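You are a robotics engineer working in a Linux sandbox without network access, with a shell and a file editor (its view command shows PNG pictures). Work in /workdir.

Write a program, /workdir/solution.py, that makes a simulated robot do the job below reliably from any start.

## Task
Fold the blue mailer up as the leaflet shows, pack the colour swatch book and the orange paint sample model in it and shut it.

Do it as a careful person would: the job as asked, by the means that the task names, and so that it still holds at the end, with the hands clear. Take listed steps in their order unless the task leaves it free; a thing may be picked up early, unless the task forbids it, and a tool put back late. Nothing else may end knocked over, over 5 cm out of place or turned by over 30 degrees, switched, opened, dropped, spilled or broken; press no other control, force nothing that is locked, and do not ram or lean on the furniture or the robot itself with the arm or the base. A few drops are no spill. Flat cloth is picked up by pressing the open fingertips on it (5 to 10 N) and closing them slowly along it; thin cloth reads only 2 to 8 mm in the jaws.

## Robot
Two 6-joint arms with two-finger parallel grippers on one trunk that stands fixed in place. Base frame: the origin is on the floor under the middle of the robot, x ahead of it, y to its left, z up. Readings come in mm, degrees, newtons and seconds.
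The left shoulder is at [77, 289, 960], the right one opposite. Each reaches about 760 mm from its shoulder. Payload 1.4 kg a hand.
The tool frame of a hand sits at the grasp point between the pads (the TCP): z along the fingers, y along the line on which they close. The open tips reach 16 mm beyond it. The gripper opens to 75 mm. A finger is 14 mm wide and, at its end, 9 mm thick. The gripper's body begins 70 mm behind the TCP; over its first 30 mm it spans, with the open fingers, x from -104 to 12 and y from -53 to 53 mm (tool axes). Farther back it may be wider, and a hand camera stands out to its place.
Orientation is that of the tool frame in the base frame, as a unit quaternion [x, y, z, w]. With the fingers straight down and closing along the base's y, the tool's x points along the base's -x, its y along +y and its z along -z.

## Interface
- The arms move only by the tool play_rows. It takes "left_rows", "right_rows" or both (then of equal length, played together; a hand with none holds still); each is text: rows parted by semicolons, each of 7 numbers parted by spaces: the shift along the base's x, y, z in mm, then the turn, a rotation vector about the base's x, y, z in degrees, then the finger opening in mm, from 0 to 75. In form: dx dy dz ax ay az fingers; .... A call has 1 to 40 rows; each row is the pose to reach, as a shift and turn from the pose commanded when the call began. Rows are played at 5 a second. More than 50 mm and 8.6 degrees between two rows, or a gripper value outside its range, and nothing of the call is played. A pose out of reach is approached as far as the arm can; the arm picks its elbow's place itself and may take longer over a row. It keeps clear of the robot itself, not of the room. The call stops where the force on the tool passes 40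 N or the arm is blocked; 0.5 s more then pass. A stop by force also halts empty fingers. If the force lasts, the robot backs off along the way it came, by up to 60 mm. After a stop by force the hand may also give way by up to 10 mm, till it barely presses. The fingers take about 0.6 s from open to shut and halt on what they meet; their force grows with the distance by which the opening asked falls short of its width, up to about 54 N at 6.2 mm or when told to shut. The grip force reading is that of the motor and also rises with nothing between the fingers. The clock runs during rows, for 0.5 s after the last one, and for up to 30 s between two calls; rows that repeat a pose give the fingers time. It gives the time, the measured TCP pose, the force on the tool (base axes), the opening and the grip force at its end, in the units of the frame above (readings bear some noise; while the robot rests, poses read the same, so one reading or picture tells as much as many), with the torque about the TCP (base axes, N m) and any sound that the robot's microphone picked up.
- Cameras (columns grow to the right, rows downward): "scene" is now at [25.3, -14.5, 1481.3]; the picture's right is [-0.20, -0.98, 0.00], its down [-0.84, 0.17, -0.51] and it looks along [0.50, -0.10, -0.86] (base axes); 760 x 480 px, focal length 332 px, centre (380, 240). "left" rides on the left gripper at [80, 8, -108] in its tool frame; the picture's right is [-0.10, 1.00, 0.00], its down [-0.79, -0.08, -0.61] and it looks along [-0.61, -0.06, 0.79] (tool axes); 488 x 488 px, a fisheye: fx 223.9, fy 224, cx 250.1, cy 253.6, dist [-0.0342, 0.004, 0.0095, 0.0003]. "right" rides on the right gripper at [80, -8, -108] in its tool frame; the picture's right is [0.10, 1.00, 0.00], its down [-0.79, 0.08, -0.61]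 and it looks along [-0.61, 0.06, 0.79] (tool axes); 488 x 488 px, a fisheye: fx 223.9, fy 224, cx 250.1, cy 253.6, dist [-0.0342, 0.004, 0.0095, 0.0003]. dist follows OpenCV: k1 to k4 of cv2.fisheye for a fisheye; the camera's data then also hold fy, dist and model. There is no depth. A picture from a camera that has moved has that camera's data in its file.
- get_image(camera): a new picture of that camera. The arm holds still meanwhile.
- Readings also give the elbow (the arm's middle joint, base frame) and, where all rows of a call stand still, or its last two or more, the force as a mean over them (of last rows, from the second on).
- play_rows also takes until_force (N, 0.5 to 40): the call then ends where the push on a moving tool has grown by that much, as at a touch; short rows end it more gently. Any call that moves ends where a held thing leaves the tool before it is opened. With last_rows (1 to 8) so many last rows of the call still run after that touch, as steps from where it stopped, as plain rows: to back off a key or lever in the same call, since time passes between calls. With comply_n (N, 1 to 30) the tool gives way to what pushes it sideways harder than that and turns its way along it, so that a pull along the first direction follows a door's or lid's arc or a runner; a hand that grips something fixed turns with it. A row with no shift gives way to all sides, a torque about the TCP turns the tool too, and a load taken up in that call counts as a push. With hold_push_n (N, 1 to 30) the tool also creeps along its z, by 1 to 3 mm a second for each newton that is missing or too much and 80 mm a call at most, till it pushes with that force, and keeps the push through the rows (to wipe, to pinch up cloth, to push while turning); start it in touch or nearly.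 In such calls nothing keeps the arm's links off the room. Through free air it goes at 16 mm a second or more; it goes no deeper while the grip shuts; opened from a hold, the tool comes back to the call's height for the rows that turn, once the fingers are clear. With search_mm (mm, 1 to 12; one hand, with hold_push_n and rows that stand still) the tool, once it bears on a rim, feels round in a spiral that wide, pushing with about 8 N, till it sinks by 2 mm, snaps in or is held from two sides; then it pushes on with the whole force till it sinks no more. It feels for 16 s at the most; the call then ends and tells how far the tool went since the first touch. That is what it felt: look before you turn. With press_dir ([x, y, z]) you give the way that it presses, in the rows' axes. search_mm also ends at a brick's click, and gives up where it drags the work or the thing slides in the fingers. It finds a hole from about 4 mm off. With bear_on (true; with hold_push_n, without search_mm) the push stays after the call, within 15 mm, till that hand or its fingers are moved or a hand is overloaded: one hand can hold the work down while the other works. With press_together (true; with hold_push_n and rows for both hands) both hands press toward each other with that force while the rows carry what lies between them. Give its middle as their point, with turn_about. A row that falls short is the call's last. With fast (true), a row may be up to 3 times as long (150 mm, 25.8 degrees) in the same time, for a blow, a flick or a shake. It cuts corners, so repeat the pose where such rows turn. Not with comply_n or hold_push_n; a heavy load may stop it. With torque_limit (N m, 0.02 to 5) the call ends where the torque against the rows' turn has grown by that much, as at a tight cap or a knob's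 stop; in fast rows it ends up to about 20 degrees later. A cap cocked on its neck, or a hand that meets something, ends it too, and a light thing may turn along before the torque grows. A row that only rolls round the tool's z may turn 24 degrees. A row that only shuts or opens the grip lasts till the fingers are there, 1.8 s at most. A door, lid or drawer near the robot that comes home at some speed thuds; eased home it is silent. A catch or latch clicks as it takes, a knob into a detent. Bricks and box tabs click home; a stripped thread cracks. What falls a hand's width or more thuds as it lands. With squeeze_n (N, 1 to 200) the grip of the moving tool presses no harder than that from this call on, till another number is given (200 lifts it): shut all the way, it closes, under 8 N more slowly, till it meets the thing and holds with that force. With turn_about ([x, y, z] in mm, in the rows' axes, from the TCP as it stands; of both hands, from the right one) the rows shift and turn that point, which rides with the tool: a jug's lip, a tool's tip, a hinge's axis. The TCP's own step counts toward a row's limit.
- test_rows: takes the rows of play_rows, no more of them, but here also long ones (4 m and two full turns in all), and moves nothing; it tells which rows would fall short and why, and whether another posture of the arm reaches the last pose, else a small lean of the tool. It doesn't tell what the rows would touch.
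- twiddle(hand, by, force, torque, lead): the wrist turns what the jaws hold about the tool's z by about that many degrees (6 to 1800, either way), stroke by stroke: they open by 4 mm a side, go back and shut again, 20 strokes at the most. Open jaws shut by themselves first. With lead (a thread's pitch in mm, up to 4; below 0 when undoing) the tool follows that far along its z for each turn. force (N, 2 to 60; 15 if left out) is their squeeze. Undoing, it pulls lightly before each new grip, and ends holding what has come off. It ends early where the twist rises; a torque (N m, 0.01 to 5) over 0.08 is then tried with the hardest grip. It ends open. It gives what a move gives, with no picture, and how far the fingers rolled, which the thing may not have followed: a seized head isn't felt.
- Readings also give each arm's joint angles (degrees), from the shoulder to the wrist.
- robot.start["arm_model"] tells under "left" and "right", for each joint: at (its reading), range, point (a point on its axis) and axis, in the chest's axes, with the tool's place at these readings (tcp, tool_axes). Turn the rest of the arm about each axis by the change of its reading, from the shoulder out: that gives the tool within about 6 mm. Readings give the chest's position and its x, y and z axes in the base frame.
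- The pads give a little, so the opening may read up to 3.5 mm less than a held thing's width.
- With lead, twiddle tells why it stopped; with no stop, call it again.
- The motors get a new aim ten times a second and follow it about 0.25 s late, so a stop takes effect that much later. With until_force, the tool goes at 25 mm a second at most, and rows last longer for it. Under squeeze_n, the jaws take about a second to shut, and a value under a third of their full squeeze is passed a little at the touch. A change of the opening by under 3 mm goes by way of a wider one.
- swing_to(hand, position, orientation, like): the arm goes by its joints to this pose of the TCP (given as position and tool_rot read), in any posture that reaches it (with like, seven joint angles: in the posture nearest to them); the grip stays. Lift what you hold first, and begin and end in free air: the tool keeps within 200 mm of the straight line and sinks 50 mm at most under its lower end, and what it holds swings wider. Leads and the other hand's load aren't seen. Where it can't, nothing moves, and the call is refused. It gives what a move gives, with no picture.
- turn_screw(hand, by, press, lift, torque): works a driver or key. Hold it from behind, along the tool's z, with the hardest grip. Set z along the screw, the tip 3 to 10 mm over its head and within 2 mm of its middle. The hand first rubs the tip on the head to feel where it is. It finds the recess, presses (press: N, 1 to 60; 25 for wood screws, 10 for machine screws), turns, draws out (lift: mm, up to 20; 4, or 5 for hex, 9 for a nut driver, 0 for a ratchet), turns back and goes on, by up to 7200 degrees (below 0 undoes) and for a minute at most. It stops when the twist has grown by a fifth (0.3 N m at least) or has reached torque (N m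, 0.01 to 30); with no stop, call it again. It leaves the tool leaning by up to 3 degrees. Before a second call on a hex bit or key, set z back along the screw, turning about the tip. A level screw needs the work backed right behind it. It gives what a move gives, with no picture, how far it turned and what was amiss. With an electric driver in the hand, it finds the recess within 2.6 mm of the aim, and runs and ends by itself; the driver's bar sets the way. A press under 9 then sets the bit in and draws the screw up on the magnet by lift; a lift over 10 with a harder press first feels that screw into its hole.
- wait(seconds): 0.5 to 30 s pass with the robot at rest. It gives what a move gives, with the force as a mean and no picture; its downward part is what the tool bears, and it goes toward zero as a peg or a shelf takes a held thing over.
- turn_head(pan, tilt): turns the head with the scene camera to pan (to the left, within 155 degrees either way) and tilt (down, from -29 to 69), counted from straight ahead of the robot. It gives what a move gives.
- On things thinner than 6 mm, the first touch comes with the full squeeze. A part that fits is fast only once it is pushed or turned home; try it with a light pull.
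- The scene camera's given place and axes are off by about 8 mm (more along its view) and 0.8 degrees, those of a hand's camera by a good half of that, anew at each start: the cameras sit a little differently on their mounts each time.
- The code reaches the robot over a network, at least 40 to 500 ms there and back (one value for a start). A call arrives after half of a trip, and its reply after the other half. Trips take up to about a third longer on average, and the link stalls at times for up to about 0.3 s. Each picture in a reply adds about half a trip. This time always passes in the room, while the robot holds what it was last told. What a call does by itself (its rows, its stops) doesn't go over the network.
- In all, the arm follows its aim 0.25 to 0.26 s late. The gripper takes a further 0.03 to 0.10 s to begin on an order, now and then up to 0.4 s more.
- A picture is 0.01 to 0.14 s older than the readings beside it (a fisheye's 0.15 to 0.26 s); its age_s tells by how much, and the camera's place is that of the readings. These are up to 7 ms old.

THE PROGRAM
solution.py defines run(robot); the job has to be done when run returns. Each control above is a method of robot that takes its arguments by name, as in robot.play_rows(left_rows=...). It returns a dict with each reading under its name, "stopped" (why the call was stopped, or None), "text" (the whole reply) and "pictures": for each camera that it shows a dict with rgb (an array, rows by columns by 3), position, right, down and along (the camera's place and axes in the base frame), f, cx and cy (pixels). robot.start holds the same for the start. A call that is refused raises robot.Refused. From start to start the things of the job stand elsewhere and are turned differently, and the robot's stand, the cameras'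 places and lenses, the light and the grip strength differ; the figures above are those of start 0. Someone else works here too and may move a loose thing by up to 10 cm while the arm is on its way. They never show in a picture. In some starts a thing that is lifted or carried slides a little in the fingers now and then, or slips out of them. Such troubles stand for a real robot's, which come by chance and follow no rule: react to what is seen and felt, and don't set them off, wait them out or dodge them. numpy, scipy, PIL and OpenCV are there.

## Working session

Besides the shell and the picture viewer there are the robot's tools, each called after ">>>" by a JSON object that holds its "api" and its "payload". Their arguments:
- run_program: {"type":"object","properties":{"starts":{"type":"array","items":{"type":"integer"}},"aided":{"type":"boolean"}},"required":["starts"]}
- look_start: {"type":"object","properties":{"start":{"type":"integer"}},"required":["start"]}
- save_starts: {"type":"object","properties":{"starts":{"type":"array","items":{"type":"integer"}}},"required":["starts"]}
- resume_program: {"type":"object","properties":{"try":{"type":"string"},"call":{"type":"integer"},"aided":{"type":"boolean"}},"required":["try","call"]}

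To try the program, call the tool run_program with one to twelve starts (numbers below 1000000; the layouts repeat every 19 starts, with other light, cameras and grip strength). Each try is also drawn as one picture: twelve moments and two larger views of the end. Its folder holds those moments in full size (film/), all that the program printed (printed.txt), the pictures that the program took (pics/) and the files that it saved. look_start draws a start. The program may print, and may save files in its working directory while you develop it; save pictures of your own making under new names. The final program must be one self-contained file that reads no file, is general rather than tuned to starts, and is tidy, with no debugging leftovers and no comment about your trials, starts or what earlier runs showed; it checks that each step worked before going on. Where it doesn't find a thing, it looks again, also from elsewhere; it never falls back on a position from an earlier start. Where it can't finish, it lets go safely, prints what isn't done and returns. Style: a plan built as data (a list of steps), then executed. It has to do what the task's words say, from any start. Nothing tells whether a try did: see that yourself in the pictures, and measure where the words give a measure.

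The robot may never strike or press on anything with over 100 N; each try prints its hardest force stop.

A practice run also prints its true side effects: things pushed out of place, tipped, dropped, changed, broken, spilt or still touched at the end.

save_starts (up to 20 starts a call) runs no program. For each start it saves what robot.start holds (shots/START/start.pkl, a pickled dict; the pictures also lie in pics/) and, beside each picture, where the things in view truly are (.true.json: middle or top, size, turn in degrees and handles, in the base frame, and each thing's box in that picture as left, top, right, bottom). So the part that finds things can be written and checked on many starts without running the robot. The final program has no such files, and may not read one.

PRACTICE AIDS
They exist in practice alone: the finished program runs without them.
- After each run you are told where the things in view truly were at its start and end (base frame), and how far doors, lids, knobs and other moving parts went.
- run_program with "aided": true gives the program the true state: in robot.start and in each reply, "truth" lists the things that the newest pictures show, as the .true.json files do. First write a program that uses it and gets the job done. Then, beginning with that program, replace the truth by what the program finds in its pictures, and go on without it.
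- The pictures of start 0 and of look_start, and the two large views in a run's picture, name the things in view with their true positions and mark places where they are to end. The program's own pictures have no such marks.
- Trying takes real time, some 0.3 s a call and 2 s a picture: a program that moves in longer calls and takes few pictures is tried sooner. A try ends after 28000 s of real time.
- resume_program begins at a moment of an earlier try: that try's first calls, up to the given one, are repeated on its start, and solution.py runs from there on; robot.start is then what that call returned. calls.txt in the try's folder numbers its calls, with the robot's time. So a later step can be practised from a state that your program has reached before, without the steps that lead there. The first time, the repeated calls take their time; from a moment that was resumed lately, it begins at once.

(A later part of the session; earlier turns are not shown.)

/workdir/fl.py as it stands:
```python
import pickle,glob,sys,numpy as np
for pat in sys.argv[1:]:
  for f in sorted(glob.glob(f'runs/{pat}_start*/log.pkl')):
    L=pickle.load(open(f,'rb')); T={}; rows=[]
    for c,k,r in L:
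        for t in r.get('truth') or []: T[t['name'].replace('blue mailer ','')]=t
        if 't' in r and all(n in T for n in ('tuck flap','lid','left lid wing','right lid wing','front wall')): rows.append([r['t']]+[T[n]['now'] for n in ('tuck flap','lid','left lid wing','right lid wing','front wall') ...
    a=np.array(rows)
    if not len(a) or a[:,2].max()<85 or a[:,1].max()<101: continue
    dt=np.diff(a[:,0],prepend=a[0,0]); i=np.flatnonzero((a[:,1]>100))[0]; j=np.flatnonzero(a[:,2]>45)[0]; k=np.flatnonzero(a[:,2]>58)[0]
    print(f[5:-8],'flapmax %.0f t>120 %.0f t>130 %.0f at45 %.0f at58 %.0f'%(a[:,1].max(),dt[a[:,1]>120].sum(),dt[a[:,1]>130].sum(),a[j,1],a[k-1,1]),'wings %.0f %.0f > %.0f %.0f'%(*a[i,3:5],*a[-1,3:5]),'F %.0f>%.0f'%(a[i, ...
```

```bash
cd /workdir; cat act.py; sed -n 135,388p ways.py
```

```text
from eye import *

# ---------------------------------------------------------------- moving the robot

ROW_SHIFT, ROW_TURN = 44, 8.2
EMPTY = .9  # shut fingers that read less than this hold nothing


class Trouble(Exception):
    """A step went otherwise than it should."""


class Aim(NamedTuple):
    """A commanded pose in the base frame."""
    tip: np.ndarray
    axes: np.ndarray
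    gap: float

    @property
    def tcp(self):
        return self.tip - TIP * self.axes[:, 2]


def between(start, ends, shift, turn):
    """Rows that lead through the aims in steps of at most so many millimetres and degrees."""
    rows = []
    for end in ends:
        swing = rotvec(end.axes @ start.axes.T)
        count = int(max(np.linalg.norm(end.tip - start.tip) / shift, np.linalg.norm(swing) / turn)) + 1
        rows += [Aim(start.tip + share * (end.tip - start.tip), spin(share * swing) @ start.axes,
                     start.gap + share * (end.gap - start.gap)) for share in np.arange(1, count + 1) / count]
        start = end
    return rows


def within_reach(hand, aim):
    """The aim, leaned and shifted as little as it takes for the arm to reach it."""
    probes = np.r_[np.zeros((1, 6)), np.eye(6)]
    for _ in range(14):
        room = solve_joints(hand, aim.tip + probes[:, :3], spin(probes[:, 3:]) @ aim.axes)[1]
        if room[0] >= 1:
            return aim
        slope = room[1:] - room[0]
        change = np.clip(slope * (1.3 - room[0]) / (slope @ slope + 1e-6), -4, 4)
        aim = Aim(aim.tip + change[:3], spin(change[3:]) @ aim.axes, aim.gap)
    raise Trouble(f'a pose is out of the {hand} arm\'s reach')


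class Rig:
    """The robot, moved by poses in the mailer's frame."""

    def __init__(self, robot):
        self.robot, self.reading, self.belief = robot, robot.start, Belief()
        self.aims = {hand: self.read(hand) for hand in HANDS}
        self.lag = {hand: np.zeros(6) for hand in HANDS}
        self.holder = self.held_way = self.held_error = None  # the hand that the mailer goes with, and its pose on it
        self.mount_fits, self.heard = {hand: [] for hand in HANDS}, ''
        self.loads = {}  # points of a carried thing, in the axes of its hand
        self.adrift = set()  # the hands whose commanded pose is known only roughly
        for hand in HANDS:
            view, aim = View(hand, robot.start['pictures'][hand]), self.aims[hand]
            self.belief.nominal[hand] = self.belief.mount[hand] = np.linalg.inv(frame(aim.axes, aim.tip)) @ view.given

    def call(self, control, **arguments):
        try:
            reply = getattr(self.robot, control)(**arguments)
        except self.robot.Refused as refusal:
            raise Trouble(f'{control} was refused: {refusal}') from refusal
        self.heard += str(reply.get('heard', ''))
        if 'left_position' in reply:
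            self.reading = reply
        return reply

    def check_grips(self):
        for hand in HANDS:
            if (hand == self.holder or hand in self.loads) and self.opening(hand) < EMPTY:
                raise Trouble(f'the {hand} hand has lost what it held')

    def wait(self, seconds):
        self.call('wait', seconds=seconds)

    def read(self, hand):
        axes = Rotation.from_quat(self.reading[hand + '_tool_rot']).as_matrix()
        return Aim(self.reading[hand + '_position'] + TIP * axes[:, 2], axes, min(max(self.opening(hand), 0), 75))

    def opening(self, hand):
        return self.reading[hand + '_opening']

    def joints(self, hand, aim=None):
        return solve_joints(hand, *(aim or self.read(hand))[:2])[0]

    def true_frame(self, hand):
        tip, axes = hand_pose(hand, self.joints(hand) + self.belief.offsets(hand))
        return frame(axes, tip)

    def where(self, hand):
        """The pose that a hand has, in the mailer's frame."""
        local = np.linalg.inv(self.belief.pose) @ self.true_frame(hand)
        return Way(local[:3, 3], local[:3, :3], self.aims[hand].gap)

    def local(self, way):
        """A pose in the base frame, in the mailer's frame."""
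        return way._replace(at=out_of(self.belief.pose, way.at), axes=self.belief.pose[:3, :3].T @ way.axes)

    def view(self, camera):
        view = View(camera, self.call('get_image', camera=camera)['pictures'][camera])
        if camera in HANDS and len(self.mount_fits[camera]) < 4 and self.opening(camera) > 35:
            change, share = find_mount(view, self.belief.nominal[camera], self.opening(camera))
            if share > .85:
                self.mount_fits[camera].append(change)
                self.belief.mount[camera] = nudged(self.belief.nominal[camera], np.mean(self.mount_fits[camera], 0))
        parts = [into(self.true_frame(hand), load) for hand, load in self.loads.items()]
        for hand in HANDS:
            arm = arm_parts(hand, self.joints(hand) + self.belief.offsets(hand), self.read(hand).gap)
            parts += arm[:3] if hand == camera else arm
        view.hide(self.belief.camera(view)[0], parts)
        return view

    def command(self, hand, way, pose=None):
        """The joint angles to command for a pose, given that the joints read wrong and give under a load."""
        pose = self.belief.pose if pose is None else pose
        q, room = solve_joints(hand, into(pose, way.tip), pose[:3, :3] @ way.axes)
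        if room < -14:
            raise Trouble(f'a pose is out of the {hand} arm\'s reach')
        if way.press:
            q = q - way.press * jacobian(hand, q, Y * way.pad * way.gap / 2)[2] / JOINT_STIFFNESS
        return q - self.belief.offsets(hand)

    def aim(self, hand, way, pose=None):
        return Aim(*hand_pose(hand, self.command(hand, way, pose)), way.gap)

    def play(self, hand, aims, shift=36, turn=ROW_TURN, **options):
        rows = [within_reach(hand, row) for row in between(self.aims[hand], aims, shift, turn)]
        while rows:
            start, rows = self.aims[hand], between(self.aims[hand], rows, ROW_SHIFT + .1, ROW_TURN + .1)
            text = ';'.join(' '.join(f'{v:.2f}' for v in (*(row.tcp - start.tcp), *rotvec(row.axes @ start.axes.T),
                                                          np.clip(row.gap, 0, 75))) for row in rows[:40])
            reply = self.call('play_rows', **{hand + '_rows': text}, **options)
            short = next((reply[key] for key in reply if 'out of reach' in key), None)
            cut = reply['stopped'] or short
            last = min(int(cut.split('row ')[1].split()[0]) if cut else 40, len(rows), 40) - 1
            if reply['stopped']:  # a stop resets the commanded poses of both hands
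                other, pressing, rows = OTHER[hand], self.aims[OTHER[hand]], rows[last:]
                self.aims = {hand: self.read(hand)._replace(gap=rows[0].gap), other: self.read(other)._replace(gap=pressing.gap)}
                self.adrift.update(HANDS)
                if 'left the tool' not in cut:
                    raise Trouble(cut)
                if other == self.holder:
                    self.play(other, [pressing])
            elif short:
                self.aims[hand] = self.read(hand)._replace(gap=rows[last].gap)
                self.adrift.add(hand)
                raise Trouble(f'the {hand} arm fell short in {short}')
            else:
                self.aims[hand], rows = rows[last], rows[last + 1:]
            self.check_grips()

    def regain(self, hand):
        """Makes sure of the commanded pose, by commanding outright the one that the hand has."""
        if hand in self.adrift:
            self.aims[hand] = self.read(hand)._replace(gap=self.aims[hand].gap)
            self.call('swing_to', hand=hand, position=self.aims[hand].tcp.tolist(),
                      orientation=Rotation.from_matrix(self.aims[hand].axes).as_quat().tolist(),
                      like=list(self.reading[hand + '_joint angles']))
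            self.adrift.discard(hand)

    def go(self, hand, *ways, steady=False, **pace):
        """Goes through poses. With steady, it keeps making up for what the joints gave way when last eased."""
        self.lag[hand] = self.lag[hand] * steady
        self.play(hand, [Aim(*hand_pose(hand, self.command(hand, way) + self.lag[hand]), way.gap) for way in ways], **pace)

    def ease(self, hand, *ways, keep=.85):
        """Goes pose by pose, each time making up for what the soft joints gave way at the last one."""
        for way in ways:
            self.track()
            lag = keep * (self.joints(hand, self.aims[hand]) - self.joints(hand))
            self.lag[hand] = lag * min(1, 9 / max(abs(lag).max(), 1e-6))
            self.go(hand, way, steady=True, shift=14, turn=6)

    def held_place(self):
        """Where the mailer is, going by the holding hand alone."""
        held = self.true_frame(self.holder)
        turn = held[:3, :3] @ self.held_way.axes.T
        yaw = np.arctan2(turn[1, 0] - turn[0, 1], turn[0, 0] + turn[1, 1]) / RAD
        return vec(*(held[:3, 3] - spin(Z * yaw) @ self.held_way.tip)[:2], yaw)

    def track(self):
        """Lets the believed mailer go along with the hand that holds it."""
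        if self.holder:
            place = self.held_place()
            self.belief.mean[Belief.PLACE] = place + spin(Z * place[2]) @ self.held_error

    def anchor(self):
        if self.holder:
            place = self.held_place()
            error = self.belief.place - place
            self.held_error = spin(-Z * place[2]) @ vec(*error[:2], wrap(error[2]))

    def clearance(self, hand, path, gap, frames):
        """For each pose on a path of joint angles, the room between the hand and the card, the table and the other hand."""
        hull = np.r_[finger_points(max(gap, self.opening(hand)), 12), HAND_BODY, self.loads.get(hand, HAND_BODY[:0])]
        points = np.array([hull @ axes.T + tip for tip, axes in (hand_pose(hand, q + self.belief.offsets(hand)) for q in path)])
        others = into(self.true_frame(OTHER[hand]), vec((0, 0, 0), (-30, 0, -60), (-44, 0, -120), (-44, 0, -180), (70, 0, -130)))
        motor = wrist_motor(hand, np.array(path) + self.belief.offsets(hand))
        rooms = (card_distance(points.reshape(-1, 3), frames), card_distance(motor.reshape(-1, 3), frames) - MOTOR_RADIUS,
                 points[..., 2] - TABLE - 25, np.linalg.norm(points[:, :, None] - others, axis=3) - 70)
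        return np.min([room.reshape(len(path), -1).min(1) for room in rooms], 0)

    def travel(self, hand, way, pose=None):
        """Goes through free air by the joints, rising on the way as far as it takes to clear the mailer."""
        self.regain(hand)
        start, end, frames = self.joints(hand, self.aims[hand]), self.command(hand, way, pose), self.belief.frames()
        gap, count, routes = max(way.gap, self.aims[hand].gap), int(abs(end - start).max() / 6) + 2, []
        ends, at_ends = vec(*[hand_pose(hand, q)[0] for q in (start, end)]), self.clearance(hand, [start, end], gap, frames)
        least = min(2, *[solve_joints(hand, *hand_pose(hand, q))[1] for q in (start, end)]) - 4
        for rise, inward in itertools.product((0, 50, 110, 180, 250), (0, 60, 140)):
            def raised(q, share):
                tip, axes = hand_pose(hand, q)
                return solve_joints(hand, tip + share * (rise * Z + inward * unit((arm_root(hand) - tip) * (1, 1, 0))), axes)

            shares = np.linspace(0, 1, int(np.hypot(rise, inward) / 35) + 2)[1:-1]
            path, room = zip(*[raised(start, share) for share in shares],
                             *[raised(start + share * (end - start), 1) for share in np.linspace(0, 1, count + 1)],
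                             *[raised(end, share) for share in shares[::-1]])
            if min(room) > least:
                away = np.linalg.norm(vec(*[hand_pose(hand, q)[0] for q in path])[:, None] - ends, axis=2)
                wanted = np.minimum((at_ends - 4 + .15 * away).min(1), 22)
                routes.append(((self.clearance(hand, path, gap, frames) - wanted).min(), path))
                if routes[-1][0] > 0:
                    break
        if not routes:
            raise Trouble(f'the {hand} arm has no way there')
        self.tight(max(route[0] for route in routes))
        path = [*max(routes, key=lambda route: route[0])[1], end]
        gaps = np.linspace(self.aims[hand].gap, way.gap, len(path))
        self.play(hand, [Aim(*hand_pose(hand, q), g) for q, g in zip(path, gaps)], shift=ROW_SHIFT)

    def park(self, hand):
        tip = vec(270, 400 * SIGN[hand], 930)
        self.regain(hand)
        if np.linalg.norm(self.aims[hand].tip - tip) > 45:
            self.travel(hand, Way(tip, spin(Z * 25 * SIGN[hand]) @ DOWN, self.aims[hand].gap), np.eye(4))

    def touch_down(self, hand, way):
        """Sets both fingertips on the card, and learns from that how high they truly are."""
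        way = way._replace(at=way.tip, pad=0)
        self.ease(hand, way.but(5 * Z))
        self.go(hand, way, *[way.but(press=8)] * 3, steady=True, shift=6)
        q, rows, misses = self.joints(hand) + self.belief.offsets(hand), np.zeros((2, len(self.belief.mean))), []
        tip, axes = hand_pose(hand, q)
        for row, pad in zip(rows, (1, -1)):
            offset = Y * pad * way.gap / 2
            row[Belief.JOINTS[hand]] = row[Belief.POSTURE[hand]] = jacobian(hand, q, offset)[2]
            row[Belief.HEIGHT] = -1
            misses.append(into(self.belief.pose, way.tip + way.axes @ offset)[2] - (tip + axes @ offset)[2])
        self.belief.observe(rows, np.clip(misses, -5, 5), .6)
        return misses
    reach = middle[:2] - arm_root(hand)[:2]
    heading = np.arctan2(reach[1], reach[0]) / RAD
    at = arm_root(hand)[:2] + unit(reach) * np.clip(np.linalg.norm(reach) - 40, 300, 450)
    return Way(vec(*at, max(TABLE + 130, top + 25)), leaning(heading + 180, 15, heading + 90), 75)


def item_grip(option, at, yaw, gap=0):
    """Fingers across a thing that lies along the azimuth yaw, leaning toward the camera's side and across the thing."""
    slant, turn, roll = option
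    axes = spin(Z * yaw) @ spin(roll * X) @ leaning(turn, slant, turn - 90)
    return Way(at + (6.7 * abs(sin(slant)) + max(gap, 40) / 2 * abs(sin(roll))) * Z, axes, gap)


def reach_room(hand, places, ways, lid=None):
    """For each place of the mailer, the least room that the poses leave to the arm's limits and to a lid upright at this y."""
    turns = Rotation.from_euler('z', places[:, 2:], degrees=True).as_matrix()[:, None]
    q, room = solve_joints(hand, at_places(places, vec(*[way.tip for way in ways])), turns @ vec(*[way.axes for way in ways]))
    if lid:
        motor = (wrist_motor(hand, q) - at_places(places, vec((0, lid, 0)))[:, None]) @ turns
        beside = np.linalg.norm(np.maximum(abs(motor) - (77, 0, 218), 0), axis=-1).min(-1)
        room = np.minimum(room, 4 + (beside - MOTOR_RADIUS) / 2)
    return room.min(1)


class Need(NamedTuple):
    """Poses that a hand has to reach, in one of several ways."""
    hand: str
    ways: object
    options: list = (None,)
    limit: object = None  # the room that anything else leaves, for an option and the places
    lid: float = None     # where the upright lid stands, if the wrist comes near it

    def rooms(self, places):
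        rooms = np.array([reach_room(self.hand, places, self.ways(option), self.lid) for option in self.options])
        return np.minimum(rooms, [self.limit(option, places) for option in self.options]) if self.limit else rooms

    def best(self, place):
        return self.options[self.rooms(place[None]).argmax()]


class Grip(NamedTuple):
    """A pinch by which a hand can carry the mailer."""
    hand: str
    hinge: Hinge
    angle: float
    radius: float
    tight: Way = None  # the pose that it has now, if it holds the card bent

    @property
    def way(self):
        return self.tight or self.hinge.grip(self.angle, self.radius)

    @property
    def entry(self):
        return [self.hinge.grip(self.angle, self.radius).but(back=back) for back in (0, self.hinge.depth(self.radius) + 26)]


def plan_move(here, grips, held, hold, needs, crowding, renew):
    """The cheapest way to a place at which the needs are met, by carrying the mailer and changing grip.

    held is the number of the present grip and hold the need of the grip to end with; either may be None.
    With renew, the present grip will not do for that.
    Gives the way as pairs of a grip's number (or None) and a place, and the room left at its end.
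    """
    spans = [here[k] + 15 * np.arange(min(-((here[k] - low) // 15), 0), max((high - here[k]) // 15, 0) + 1)
             for k, (low, high) in enumerate(((290, 545), (-75, 380)))] + [here[2] + np.arange(0, 360, 10)]
    places = np.stack(np.meshgrid(*spans, indexing='ij'), -1)
    cells, places = np.arange(places[..., 0].size).reshape(places.shape[:3]), places.reshape(-1, 3)
    start, crowded, count = abs(places - here).sum(1).argmin(), crowding(places), len(places)
    usable = np.flatnonzero(crowded < crowded[start] + 70)
    links = [(cells[:-1], cells[1:], .3), (cells[:, :-1], cells[:, 1:], .3), (cells, np.roll(cells, 1, 2), .5)]

    def spread(rooms, chosen):
        full = np.full(count, -99.)
        full[chosen] = rooms
        return full

    work, chosen = np.full(count, 99.), usable
    for need in needs:
        work = np.minimum(work, spread(need.rooms(places[chosen]).max(0), chosen))
        chosen = np.flatnonzero(work >= min(work.max(), 10) - 30)
    rooms, edges = np.full((len(grips) + 1, count), -99.), []
    rooms[-1] = -99 if hold else work
    for number, grip in enumerate(grips):
        carrying = spread(reach_room(grip.hand, places[usable], [grip.way]), usable)
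        carrying[start] = max(carrying[start], 1.1) if number == held else carrying[start]
        strain, able = .15 * np.maximum(10 - carrying, 0) + .04 * crowded, np.flatnonzero(carrying > 1)
        for a, b, cost in links:
            a, b = (ends[(carrying[a] > 1) & (carrying[b] > 1)] for ends in (a, b))
            edges.append((a + number * count, b + number * count, cost + (strain[a] + strain[b]) / 2))
        entering = np.minimum(reach_room(grip.hand, places[able], grip.entry), carrying[able])
        doors = able[entering > -1]
        edges.append((doors + number * count, doors + len(grips) * count, 5 + np.maximum(8 - entering[entering > -1], 0)))
        if hold and hold.hand == grip.hand and (not renew if number == held else grip.hinge in hold.options):
            holding = reach_room(grip.hand, places[chosen], hold.ways(grip.hinge))
            rooms[number] = np.minimum(work, spread(holding, chosen))
    a, b, cost = map(np.concatenate, zip(*edges))
    effort, before = dijkstra(coo_matrix((cost, (a, b)), (rooms.size, rooms.size)), directed=False,
                              indices=start + count * (len(grips) if held is None else held), return_predecessors=True)
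    route = [(effort + (np.maximum(15 - rooms, 0) + 3 * np.maximum(6 - rooms, 0) + .4 * crowded).ravel()).argmin()]
    while before[route[0]] >= 0:
        route.insert(0, before[route[0]])
    return [(node // count if node // count < len(grips) else None, places[node % count]) for node in route], rooms.flat[route[-1]]


class Push(NamedTuple):
    """A push on the edge of the flat blank, by shut fingers that slide on the table, trailing so as not to jam."""
    point: np.ndarray
    azimuth: float
    length: float

    def way(self, option, run, press=0):
        slant, lean, turn = option
        axes = spin(Z * self.azimuth) @ spin(slant * X) @ spin(lean * Y) @ leaning(turn, 0)
        return Way(self.point + spin(Z * self.azimuth) @ vec(run, 0, 6.7 * abs(sin(slant)) - CARD / 2), axes, 0, press)

    def outcome(self, places):
        """Where it leaves the blank, which turns as far as friction spread over its whole face lets it."""
        lever, heading, turn = self.point - BLANK_MIDDLE, spin(Z * self.azimuth) @ X, 0
        for _ in range(10):
            turned = spin(Z * turn) @ lever
            turn += np.cross(turned, heading)[2] / (BLANK_RADIUS ** 2 + lever @ lever) * self.length / 10 / RAD
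        shift = self.point + self.length * heading - spin(Z * turn) @ self.point
        return np.c_[at_places(places, shift[None])[:, 0, :2], places[:, 2] + turn]

    def need(self, hand, site):
        def ways(option):
            return [self.way(option, -RUN_UP).but(55 * Z), self.way(option, -RUN_UP), self.way(option, self.length + 10)]

        def limit(option, places):
            tips = at_places(places, vec(*[way.tip for way in ways(option)]))
            hull = at_places(places, np.concatenate([HAND_BODY @ way.axes.T + way.tip for way in ways(option)[1:]]))
            return np.min([tips[..., 0].min(1) - site.front - 8, site.back - hull[..., 0].max(1),
                           abs(tips[..., :2] - site.tray).max(2).min(1) - TRAY_HALF,
                           np.full(len(places), 26 - abs(option[0]) / 6 - abs(option[1] - 15) / 1.5)], 0) / 2

        return Need(hand, ways, list(itertools.product((0, -20, 20, -38, 38), (0, 12, 22), (0, 180))), limit)


BLANK_MIDDLE, BLANK_RADIUS, RUN_UP = vec(0, 53, 0), 135, 16
PUSHES = [Push(vec(s * x, y, 0), 90 + s * (azimuth - 90), length)
          for x, y, azimuth in ((185, 47, 270), (185, -47, 90), (213.5, 28, 180), (213.5, -28, 180), (72, 232, 180),
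                                (40, 269, 270), (25, -112, 90), (70, -112, 90), (128, 175, 180), (131, -77, 180))
          for s in (1, -1) for length in (30, 65, 110)]


def plan_push(here, worth, site):
    """The first of up to three pushes that take the flat blank to a place of more worth, or None."""
    places, costs, firsts, best = here[None], np.zeros(1), None, (worth(here[None])[0], None)
    for _ in range(3):
        rooms = np.array([np.max([push.need(hand, site).rooms(places) for hand in HANDS], (0, 1)) for push in PUSHES])
        number, source = np.nonzero(rooms > 1)
        if not len(source):
            break
        places = np.array([push.outcome(places) for push in PUSHES])[number, source]
        costs = costs[source] + 1.5 + .2 * np.maximum(8 - rooms[number, source], 0) + .03 * site.crowding({}, places)
        firsts, values = number if firsts is None else firsts[source], worth(places) - costs
        kept = np.argsort(-values)[:40]
        places, costs, firsts = places[kept], costs[kept], firsts[kept]
        best = max(best, (values.max(), PUSHES[firsts[0]]), key=lambda pair: pair[0])
    return best[1]


def front_need(hand, site):
    return Need(hand, lambda hinge: handle_ways(hinge) + [hinge.grip(90, 40)], hinges('front', hand, 55, (-30, -15, 0, 15, 30)),
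                lambda hinge, places: site.support(places, hinge.way(hinge.width + 8, 0, 0, 0)))


def wall_need(hand, *angles, rise=0):
    """To hold the front wall at these angles, and to lift the mailer at the first one."""
    return Need(hand, lambda hinge: [hinge.grip(angle, WALL_GRIP) for angle in angles] +
                [hinge.grip(angles[0], WALL_GRIP).but(rise * Z)], hinges('front', hand, 55, (20, 32)))


def by_lid(hinge, back, lid, press=0):
    """The pinch on the lid, with the back wall and the lid at these angles."""
    return hinge.at({'back': back}).grip(lid, LID_GRIP, 0, press)


def lid_need(hand, *angles, flat=True, rise=0, least=0):
    """To hold the lid with the back wall and the lid at these pairs of angles, and to lift the mailer at the first."""
    return Need(hand, lambda hinge: [by_lid(hinge, *pair) for pair in angles] + [by_lid(hinge, *angles[0]).but(rise * Z)],
                [hinge for hinge in lid_hinges(hand, 88, flat) if abs(hinge.slant) > least])


def back_needs(hand):
    def pusher(toward):
        ways = [under_flap(toward, angle) for angle in (0, 45, 90, BACK_RAISE)]
        return [way.on(OTHER[hand]) for way in (*ways, ways[0].but(-50 * X + 30 * Z))]

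    return [wall_need(hand, 45, WALL_LOW, rise=100),
            Need(hand, lambda hinge: [presser(hinge), presser(hinge).but(70 * Z)], hinges('front', hand, 55, (0,))),
            Need(OTHER[hand], pusher, (160, 175, 190)),
            Need(OTHER[hand], lambda hinge: Grip('', hinge, 0, LID_GRIP).entry, lid_hinges(OTHER[hand], 50))]


def back_ear_needs(side):
    return [lid_need(OTHER[side], (76, 0), (87, LID_BACK)), Need(side, lambda _: [way.on(side) for way in ear_ways('back')])]


def side_needs(side, second):
    hold = lid_need(OTHER[side], (88, 0), rise=70) if second else wall_need(OTHER[side], WALL_LOW, 89, rise=65)
    return [hold, Need(side, lambda _: side_ways(side))]


def roll_needs(side):
    return [lid_need(OTHER[side], (76, 0), (UPRIGHT, 0), least=40), Need(side, lambda _: roll_ways(side), lid=44)]


def wing_needs(side, angles):
    return [lid_need(OTHER[side], (88, 0), flat=False),
            Need(side, lambda _: [behind_wing(angles, angle).but(out * X).on(side)
                                  for angle, out in ((-20, -45), (-20, 0), (60, 0), (WING_FOLD, 0))])]


def pack_need(hand, middle, yaw, rest):
    """To pick a thing up, clear of the mailer, and to set it down in it. Options are the grips for both."""
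    def picks(option):
        return [item_grip(option[0], middle + (up - TABLE) * Z, yaw) for up in (-4, 70)]

    def limit(option, places):
        pick = picks(option)[0]
        hull = (HAND_BODY @ pick.axes.T + pick.tip)[:, :2] - places[:, None, :2]
        c, s = cos(places[:, 2:]), sin(places[:, 2:])
        beside = np.maximum(abs(c * hull[..., 0] + s * hull[..., 1]) - 130, abs(c * hull[..., 1] - s * hull[..., 0] - 5) - 60)
        room = np.minimum((beside.min(1) - 15) / 2, reach_room(hand, np.zeros((1, 3)), picks(option)))
        room = np.minimum(room, -40 * s[:, 0])  # the lid has to stand on the far side
        return np.minimum(room, 20) - abs(option[0][0]) / 8 - abs(option[0][2]) / 2

    options = [((slant, a, roll), (slant, b, OFF_LID))
               for slant in (-8, 0, 15, 30) for a in (0, 180) for b in (0, 180) for roll in (0, 8, -8, 14, -14, 20, -20)]
    options.sort(key=lambda option: (reach_room(hand, np.zeros((1, 3)), picks(option))[0] < 3, abs(option[0][2])))
    return Need(hand, lambda option: [item_grip(option[1], rest + shift, 0) for shift in (0, 40 * Z, vec(0, -35, 85))],
                options[:12], limit, lid=53)


def flap_need(hand):
    return Need(hand, lambda hinge: [hinge.grip(angle, FLAP_GRIP) for angle in (0, 45, FLAP_RAISE)] +
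                [hinge.grip(55, FLAP_GRIP).but(back=55)], flap_hinges(hand))


def tuck_need(hand):
    def ways(option):
        poses = [astride(option, 88, *pair) for pair in ((0, 45), (0, FLAP_FOLD), (30, FLAP_FOLD), (LID_TUCKED, FLAP_FOLD))]
        return [way.on(hand) for way in (*poses, poses[0].but(35 * Z), shutting(option, 55), shutting(option, 90))]

    return Need(hand, ways, [(slant * flip, flip) for slant in (-10, 0, 10, 20, 30) for flip in (1, -1)],
                lambda option, places: np.full(len(places), 25 - abs(option[0] - 10 * option[1]) / 3))


def backstop_need(hand, site):
    return Need(hand, lambda option: [backstop(option).but(shift).on(hand) for shift in (0, BACKSTOP_OFF)],
                [(265, 0), (265, 180), (245, 180), (225, 180), (285, 0)],
                lambda option, places: site.support(places, backstop(option)))
```

```bash
cd /workdir; sed -n 1,300p eye.py
```

```text
from geo import *

# ---------------------------------------------------------------- pictures


class View:
    """A picture with its lens. A camera is a frame with x to the right, y down and z along the view."""

    def __init__(self, name, picture):
        self.name = name
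        self.given = frame(np.c_[picture['right'], picture['down'], picture['along']], picture['position'])
        self.focal, self.centre = vec(picture['f'], picture.get('fy', picture['f'])), vec(picture['cx'], picture['cy'])
        self.dist = picture.get('dist')
        rgb = picture['rgb'].astype(np.float32)
        light = rgb.sum(2)
        table = (light > np.percentile(light, 70)) & (abs(rgb[..., 2] - rgb[..., 0]) < .1 * light)
        self.rgb = rgb / np.median(rgb[table] if table.sum() > 1000 else rgb[light > np.percentile(light, 70)], 0)
        self.light, self.blue = self.rgb.mean(2), self.rgb[..., 2] - self.rgb[..., 0]
        self.card, self.hidden = self.blue > .3 * (self.light + .05), np.zeros(light.shape, np.float32)

    def project(self, camera, points):
        local = out_of(camera, points)
        if self.dist is None:
            return self.centre + self.focal * local[..., :2] / np.maximum(local[..., 2:], 1)
        radius = np.hypot(local[..., 0], local[..., 1]) + 1e-9
        angle = np.minimum(np.arctan2(radius, local[..., 2]), 1.6)
        return self.centre + self.focal * local[..., :2] * (angle * self.stretch(angle) / radius)[..., None]

    def stretch(self, angle):
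        return np.polyval([*self.dist[::-1], 1], angle ** 2)

    def holds(self, pixels, border=4):
        return ((pixels > border) & (pixels < vec(*self.light.shape[::-1]) - 1 - border)).all(-1)

    def hide(self, camera, parts):
        """Marks what these parts of the robot may cover."""
        for part in parts:
            ahead = part[out_of(camera, part)[:, 2] > 10]
            if len(ahead):
                cv2.fillConvexPoly(self.hidden, cv2.convexHull(self.project(camera, ahead).astype(np.int32)), 1)
        if self.dist is not None:  # the black corners of a fisheye's picture
            self.hidden[np.hypot(*(np.indices(self.light.shape) - self.centre[::-1, None, None])) > 236] = 1
        self.hidden = cv2.dilate(self.hidden, np.ones((9, 9))) * ~self.card
        self.mailer = self.evidence('mailer')

    def evidence(self, thing):
        """For each pixel 1 if it has the thing's colour, -1 if not, and 0 if the thing may lie behind it."""
        red, green, blue = np.moveaxis(self.rgb, 2, 0)
        orange = (red - blue > .55 * red + .06) & (green < .7 * red)
        dark = (self.light < .45) & ~self.card & ~orange
        own, unsure = {'mailer': (self.card, dark | orange), 'model': (orange, self.hidden),
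                       'book': (dark & (self.hidden == 0) & (red - blue < .3 * self.light + .05), orange)}[thing]
        if thing != 'mailer':  # print and glints
            own = cv2.morphologyEx(np.uint8(own), cv2.MORPH_CLOSE, np.ones((7, 7)))
        return np.where(own, 1, (self.hidden - 1) * (1 - unsure)).astype(np.float32)

    def match(self, camera, thing, solids, place, reach, turns, pitch):
        """Slides and turns a shape, made of convex solids, about a place.

        Gives the place at which the shape and its surroundings agree best with the picture, and how well (1 at best).
        """
        def shadow(points):
            return (eye + (points - eye) * (level - eye[2]) / np.minimum(points[:, 2:] - eye[2], -20))[:, :2]

        eye, level, found = camera[:3, 3], np.median(np.concatenate(solids)[:, 2]), []
        shapes = [[(shadow(into(place_frame(place + turn * Z, 0), solid)) - place[:2]) / pitch for solid in solids]
                  for turn in turns]
        half, reach = int(max(abs(part).max() for shape in shapes for part in shape)) + 6, int(reach / pitch)
        offsets = pitch * np.arange(-half - reach, half + reach + 1)
        cells = np.stack(np.broadcast_arrays(*np.meshgrid(place[0] + offsets, place[1] + offsets), level), -1)
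        plan = sample(self.evidence(thing), self.project(camera, cells))
        for turn, shape in zip(turns, shapes):
            inner = np.zeros((2 * half + 1,) * 2, np.float32)
            for part in shape:
                cv2.fillConvexPoly(inner, cv2.convexHull(np.int32(16 * (part + half) + .5)), 1, shift=4)
            template = 2 * inner - cv2.dilate(inner, np.ones((9, 9)))
            scores = cv2.matchTemplate(plan, template, cv2.TM_CCORR) / abs(template).sum()
            found.append((scores.max(), *(pitch * (vec(*cv2.minMaxLoc(scores)[3]) - reach)), turn))
        score, *move = max(found)
        return place + move, score


def sample(image, pixels):
    return ndimage.map_coordinates(image, [pixels[..., 1], pixels[..., 0]], order=1)


def nudged(camera, change):
    return camera @ frame(spin(change[3:]), change[:3])


def peak_offset(before, peak, after):
    return np.clip(.5 * (before - after) / np.minimum(before - 2 * peak + after, -1e-6), -.5, .5)


def find_mount(view, nominal, gap):
    """Where a hand's camera truly sits on its gripper, from the outline of the fingers in its picture."""
    points, directions = [], []
    for side in (1, -1):
        corners = vec((-44.9, 0, -56), (-6.6, 0, 0), (6.9, 0, 0), (6.9, 2.52, 0), (6.9, 7.28, -27.2), (6.9, 20.2, -58.3))
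        corners = (corners + gap / 2 * Y) * (1, side, 1)
        for a, b, count in zip(corners, corners[1:], (14, 3, 1, 10, 12)):
            points += [a + (b - a) * share for share in (np.arange(count) + .7) / (count + .4)]
            directions += [side * unit(b - a)] * count
    points, directions, change = np.array(points), np.array(directions), np.zeros(6)
    for reach in (16, 10, 5, 3, 2):
        pixels = view.project(nudged(nominal, change), points)
        along = view.project(nudged(nominal, change), points + .3 * directions) - pixels
        normal = unit(np.c_[along[:, 1], -along[:, 0]])
        offsets = np.arange(-reach - 2, reach + 2.01, .5)
        light = sample(view.light, pixels[:, None] + offsets[:, None] * normal[:, None]) + .04
        dark = np.median(sample(view.light, pixels - 3 * normal)) + .04
        rise = light[:, 6:-2] + light[:, 5:-3] - light[:, 3:-5] - light[:, 2:-6]
        rise *= (light[:, :-8] < 1.7 * dark) & (light[:, 8:] > 1.35 * light[:, :-8])
        rows, best = np.arange(len(points)), rise[:, 1:-1].argmax(1) + 1
        found = rise[rows, best] > .4 * dark
        shift = offsets[4:-4][best] + .5 * peak_offset(*(rise[rows, best + k] for k in (-1, 0, 1)))
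        edge = pixels + normal * shift[:, None]

        def misfit(x):
            return np.r_[2 * ((view.project(nudged(nominal, x), points) - edge) * normal).sum(1)[found],
                         x[:3] / 4, x[3:] / .46]

        change = least_squares(misfit, change, loss='soft_l1', f_scale=max(1, reach / 4)).x
    return change, (abs(misfit(change)[:-6]) < 1.5).sum() / len(points)


# ---------------------------------------------------------------- the mailer's edges in a picture

def rim_table():
    """Points along the outlines: panel, place, outward normal and the panel across a crease (or -1)."""
    rows = []
    for index, panel in enumerate(PANELS.values()):
        a, b = panel.outline, np.roll(panel.outline, -1, 0)
        sense = np.sign(np.sum(a[:, 0] * b[:, 1] - a[:, 1] * b[:, 0]))
        for start, edge in zip(a, b - a):
            length = np.linalg.norm(edge)
            normal = sense * vec(edge[1], -edge[0]) / length
            for run in np.linspace(3, length - 3, int(length / 4)) if length > 8 else ():
                point = start + edge * run / length
                across = [k for k, other in enumerate(PANELS.values())
                          if k != index and inside((point + normal)[None], other.outline)[0]]
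                rows.append([index, *point, *normal, (across + [-1])[0]])
    return np.array(rows)


def carried_by(name):
    return [] if name == 'base' else carried_by(PANELS[name].parent) + [name]


RIM = rim_table()
MOVES_WITH = np.array([[crease in carried_by(name) for crease in CREASES] for name in PANELS])


def ray_hits(origin, rays, frames):
    """The distance along each ray to each panel."""
    hits = []
    for matrix, panel in zip(frames, PANELS.values()):
        start, local = out_of(matrix, origin), rays @ matrix[:3, :3]
        run = -start[2] / np.where(abs(local[:, 2]) < 1e-9, 1e-9, local[:, 2])
        hits.append(np.where((run > 0) & inside(start[:2] + local[:, :2] * run[:, None], panel.outline), run, np.inf))
    return np.array(hits)


class Edges(NamedTuple):
    panel: np.ndarray
    point: np.ndarray
    outward: np.ndarray
    along: np.ndarray
    plain: np.ndarray  # whether something other than blue card lies beyond the edge


def visible_edges(camera, frames):
    panel, across, eye = RIM[:, 0].astype(int), RIM[:, 5].astype(int), camera[:3, 3]
    matrix = frames[panel]
    normal, outward = matrix[:, :3, 2], np.einsum('nij,nj->ni', matrix[:, :3, :2], RIM[:, 3:5])
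    point = np.einsum('nij,nj->ni', matrix[:, :3, :2], RIM[:, 1:3]) + matrix[:, :3, 3]
    sight = unit(eye - point)
    facing = (sight * normal).sum(1)
    point = point + CARD / 2 * normal * np.sign(facing)[:, None]
    bent = (frames[across][:, :3, 2] * normal).sum(1) < .9
    shown = np.flatnonzero((abs(facing) > .12) & ((across < 0) | bent) & (sight @ camera[:3, 2] < -.3))

    def behind(targets):
        hits = ray_hits(eye, unit(targets - eye), frames)
        hits[panel[shown], np.arange(len(shown))] = np.inf
        return hits.min(0) - np.linalg.norm(point[shown] - eye, axis=1)

    shown = shown[behind(point[shown] - 2 * outward[shown]) > -3]
    depth = behind(point[shown] + 3 * outward[shown] / np.maximum(abs(facing[shown]), .4)[:, None])
    cut = (across[shown] < 0) & ((sight * outward).sum(1)[shown] > .25)
    keep = depth > np.where(across[shown] < 0, 8, -6)
    plain, shown = (np.isinf(depth) | cut)[keep], shown[keep]
    return Edges(panel[shown], point[shown], outward[shown], np.cross(normal, outward)[shown], plain)


def trace_edges(view, camera, edges, reach):
    """Looks across each edge: its normal in the picture, how far off it is, whether it's found or at least in view."""
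    pixels = view.project(camera, edges.point)
    along = unit(view.project(camera, edges.point + .5 * edges.along) - pixels)
    normal = np.c_[along[:, 1], -along[:, 0]]
    normal *= np.sign((normal * (view.project(camera, edges.point + .5 * edges.outward) - pixels)).sum(1))[:, None]
    offsets = np.arange(-reach - 3, reach + 3.01, .5)
    grid = pixels[:, None, None] + offsets[:, None, None] * normal[:, None, None] + \
        vec(-2, 0, 2)[:, None] * along[:, None, None]
    blue, light = sample(view.blue, grid).mean(2), sample(view.light, grid).mean(2)
    card = blue > .3 * (light + .05)
    dark = (blue < .2 * (light + .05)) & ((light < .33) | (sample(view.hidden, grid[:, :, 1]) > .5))
    fall = (blue[:, 4:-8] + blue[:, 5:-7] - blue[:, 7:-5] - blue[:, 8:-4]) / 2
    fall /= np.maximum(blue[:, 2:-10], blue[:, 10:-2]).clip(0) + .04
    fall = np.where(edges.plain[:, None], fall * ~dark[:, 12:], 2.5 * abs(fall) * (card[:, 12:] & card[:, 8:-4]))
    fall *= card[:, :-12] & card[:, 2:-10]
    offsets, rows, last = offsets[6:-6], np.arange(len(pixels)), fall.shape[1] - 2
    best = np.clip((np.minimum(fall, .6) + .1 * fall - .15 * abs(offsets) / reach).argmax(1), 1, last)
    for _ in range(3):
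        best = np.clip(best - 1 + np.argmax([fall[rows, best + k] for k in (-1, 0, 1)], 0), 1, last)
    before, peak, after = (fall[rows, best + k] for k in (-1, 0, 1))
    middle = dark.shape[1] // 2
    in_view = view.holds(pixels) & ~dark[:, middle - 6:middle + 7].any(1)
    found = (peak > .22) & (peak >= before) & (peak >= after)
    return normal, offsets[best] + .5 * peak_offset(before, peak, after), found, in_view


# ---------------------------------------------------------------- what is believed

class Belief:
    """A Kalman filter over the mailer's place and creases and the errors of the scene camera and the arms."""
    PLACE, HEIGHT, SCENE = [0, 1, 3], 2, np.arange(21, 27)
    CREASE = {name: 4 + k for k, name in enumerate(CREASES)}
    JOINTS = {LEFT: np.arange(27, 33), RIGHT: np.arange(33, 39)}
    POSTURE = {LEFT: np.arange(39, 45), RIGHT: np.arange(45, 51)}  # the part that holds near one posture only
    POSTURE_SPREAD = vec(.35, .35, .4, .5, .45, .45)

    def __init__(self):
        self.mean, self.cov, self.mount, self.nominal = np.zeros(51), np.eye(51), {}, {}
        self.locked = {}  # the creases that can no longer move: their angles and spreads
        self.assume(self.HEIGHT, TABLE + CARD / 2, 1)
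        self.assume(self.SCENE, 0, vec(6, 6, 10, .8, .8, .8))
        for hand in HANDS:
            self.assume(self.JOINTS[hand], 0, vec(1, 1.5, 1.5, 2.5, 2.5, 2.5))
            self.assume(self.POSTURE[hand], 0, self.POSTURE_SPREAD)

    def assume(self, index, value, spread):
        self.mean[index] = value
        self.cov[index, :] = 0
        self.cov[:, index] = 0
        self.cov[index, index] = np.square(spread)

    def doubt(self, index, spread):
        self.cov[index, index] += np.square(spread)
        for name, lock in self.locked.items():
            self.assume(self.CREASE[name], *lock)

    def loosen(self, camera):
        """Allows for what may have changed since the last picture."""
        self.doubt(self.PLACE, vec(2, 2, 1))
        for name, angle in self.angles.items():
            self.doubt(self.CREASE[name], max((9 if abs(angle) > 5 else 1) - self.spread(name) ** 2, 0) ** .5)
        if camera in HANDS:
            self.assume(self.POSTURE[camera], 0, self.POSTURE_SPREAD)

    def spread(self, name):
        return self.cov[self.CREASE[name], self.CREASE[name]] ** .5

    def observe(self, rows, misses, spread):
        gain = self.cov @ rows.T @ np.linalg.inv(rows @ self.cov @ rows.T + spread ** 2 * np.eye(len(rows)))
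        self.mean, self.cov = self.mean + gain @ misses, self.cov - gain @ rows @ self.cov

    @property
    def place(self):
        return self.mean[self.PLACE]

    @property
    def pose(self):
        return frame(spin(Z * self.mean[3]), self.mean[:3])

    @property
    def angles(self):
        return dict(zip(CREASES, self.mean[4:21]))

    def frames(self):
        return {name: self.pose @ matrix for name, matrix in panel_frames(self.angles).items()}

    def offsets(self, hand):
        return self.mean[self.JOINTS[hand]] + self.mean[self.POSTURE[hand]]

    def camera(self, view):
        """The true frame of a picture's camera, and its shift and turn for a change of each belief."""
        motion = np.zeros((6, len(self.mean)))
        if view.name not in HANDS:
            camera = nudged(view.given, self.mean[self.SCENE])
            motion[:, self.SCENE] = np.kron(np.eye(2), camera[:3, :3])
            return camera, motion
        hand, read = view.name, view.given @ np.linalg.inv(self.nominal[view.name])
        q = solve_joints(hand, read[:3, 3], read[:3, :3])[0] + self.offsets(hand)
        motion[:, self.JOINTS[hand]] = motion[:, self.POSTURE[hand]] = jacobian(hand, q, self.mount[hand][:3, 3])
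        tip, axes = hand_pose(hand, q)
        return frame(axes, tip) @ self.mount[hand], motion

    def measure(self, view, reach):
        """The visible edges, how they shift in the picture with each belief, and what the picture shows of them."""
```

```bash
cd /workdir; export OMP_NUM_THREADS=1 OPENBLAS_NUM_THREADS=1; cat sh.py; timeout 100 python3 sh.py 046/148:613,617 046/147:518,521; timeout 200 python3 fl.py 040 041 042 043 044 | cut -c1-150
```

```text
"""sh.py RUN:n,n ... : pictures with the fit"""
from ev import *
ims=[]
for arg in sys.argv[1:]:
    run,ns=arg.split(':'); run=run.replace('/','_start')
    for l in load(run):
        if str(l['n']) in ns.split(','):
            if os.environ.get('T'): b=belief(l); v=mkview(l,b); b=b.fitted(v,b.mean)
            elif 'post' in l: b=prior(l); v=mkview(l,b); b.mean=l['post']; b.share=l['share']
            else: b=prior(l); b.doubt(b.PLACE,vec(2,2,1)); b.doubt(np.arange(4,21),np.where(abs(b.mean[4:21])>10,3,1)); v=mkview(l,b); b=b.seen(v)
            im=draw(l,b,v); cv2.putText(im,f"{run[9:]} {l['n']} {step_of(run,l['n'])} {b.share:.2f}",(4,16),0,.5,(255,255,0),1); ims.append(im)
mont(ims,3)
040_start101 flapmax 129 t>120 25 t>130 0 at45 128 at58 127 wings 87 87 > 89 89 F 85>84 final lid 91.4 flap 88.1
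040_start112 flapmax 130 t>120 22 t>130 2 at45 126 at58 126 wings 86 87 > 89 89 F 87>87 final lid 91.4 flap 88.1
040_start98 flapmax 129 t>120 23 t>130 0 at45 124 at58 124 wings 86 88 > 89 89 F 86>86 final lid 91.4 flap 88.1
041_start106 flapmax 132 t>120 28 t>130 5 at45 126 at58 126 wings 86 86 > 89 89 F 86>85 final lid 91.4 flap 88.1
041_start107 flapmax 132 t>120 32 t>130 5 at45 128 at58 128 wings 88 87 > 89 89 F 84>83 final lid 91.4 flap 88.0
041_start108 flapmax 130 t>120 44 t>130 0 at45 124 at58 123 wings 86 88 > 89 89 F 85>85 final lid 91.4 flap 88.1
041_start96 flapmax 126 t>120 25 t>130 0 at45 123 at58 123 wings 87 88 > 89 89 F 86>86 final lid 91.4 flap 88.1
042_start100 flapmax 141 t>120 56 t>130 22 at45 123 at58 123 wings 92 93 > 92 93 F 84>84 final lid 74.6 flap 98.5
042_start102 flapmax 133 t>120 33 t>130 22 at45 132 at58 133 wings 90 93 > 90 93 F 87>86 final lid 89.2 flap 90.2
042_start104 flapmax 151 t>120 46 t>130 20 at45 121 at58 121 wings 89 94 > 89 94 F 83>83 final lid 72.7 flap 98.5
042_start109 flapmax 129 t>120 26 t>130 0 at45 127 at58 127 wings 93 94 > 92 94 F 84>84 final lid 87.4 flap 91.4
042_start110 flapmax 139 t>120 65 t>130 30 at45 130 at58 130 wings 95 94 > 94 93 F 85>85 final lid 77.1 flap 97.9
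042_start111 flapmax 136 t>120 47 t>130 23 at45 123 at58 123 wings 94 90 > 94 89 F 86>86 final lid 86.0 flap 92.7
042_start113 flapmax 136 t>120 51 t>130 22 at45 126 at58 126 wings 90 92 > 90 92 F 84>84 final lid 79.0 flap 96.7
042_start95 flapmax 134 t>120 31 t>130 7 at45 133 at58 125 wings 91 90 > 91 90 F 86>85 final lid 87.8 flap 91.2
042_start97 flapmax 134 t>120 33 t>130 19 at45 131 at58 132 wings 90 90 > 90 90 F 86>85 final lid 89.7 flap 89.6
042_start99 flapmax 128 t>120 23 t>130 0 at45 124 at58 124 wings 90 91 > 90 91 F 86>86 final lid 89.9 flap 89.5
043_start115 flapmax 124 t>120 12 t>130 0 at45 117 at58 116 wings 89 89 > 89 89 F 83>83 final lid 91.4 flap 88.0
043_start117 flapmax 126 t>120 18 t>130 0 at45 118 at58 114 wings 91 91 > 91 91 F 86>86 final lid 91.4 flap 88.1
043_start119 flapmax 122 t>120 4 t>130 0 at45 114 at58 109 wings 88 88 > 89 89 F 86>86 final lid 91.4 flap 88.1
043_start120 flapmax 126 t>120 17 t>130 0 at45 116 at58 116 wings 87 85 > 89 89 F 84>84 final lid 91.4 flap 88.0
043_start122 flapmax 121 t>120 3 t>130 0 at45 109 at58 104 wings 90 88 > 90 89 F 84>84 final lid 91.4 flap 88.0
043_start123 flapmax 125 t>120 5 t>130 0 at45 118 at58 114 wings 89 91 > 89 91 F 87>87 final lid 91.7 flap 87.7
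043_start125 flapmax 126 t>120 27 t>130 0 at45 120 at58 120 wings 91 89 > 91 89 F 85>85 final lid 91.4 flap 88.1
043_start129 flapmax 123 t>120 19 t>130 0 at45 119 at58 109 wings 92 91 > 92 91 F 87>86 final lid 91.4 flap 88.1
043_start132 flapmax 121 t>120 2 t>130 0 at45 107 at58 107 wings 89 90 > 89 90 F 86>86 final lid 91.4 flap 88.1
```

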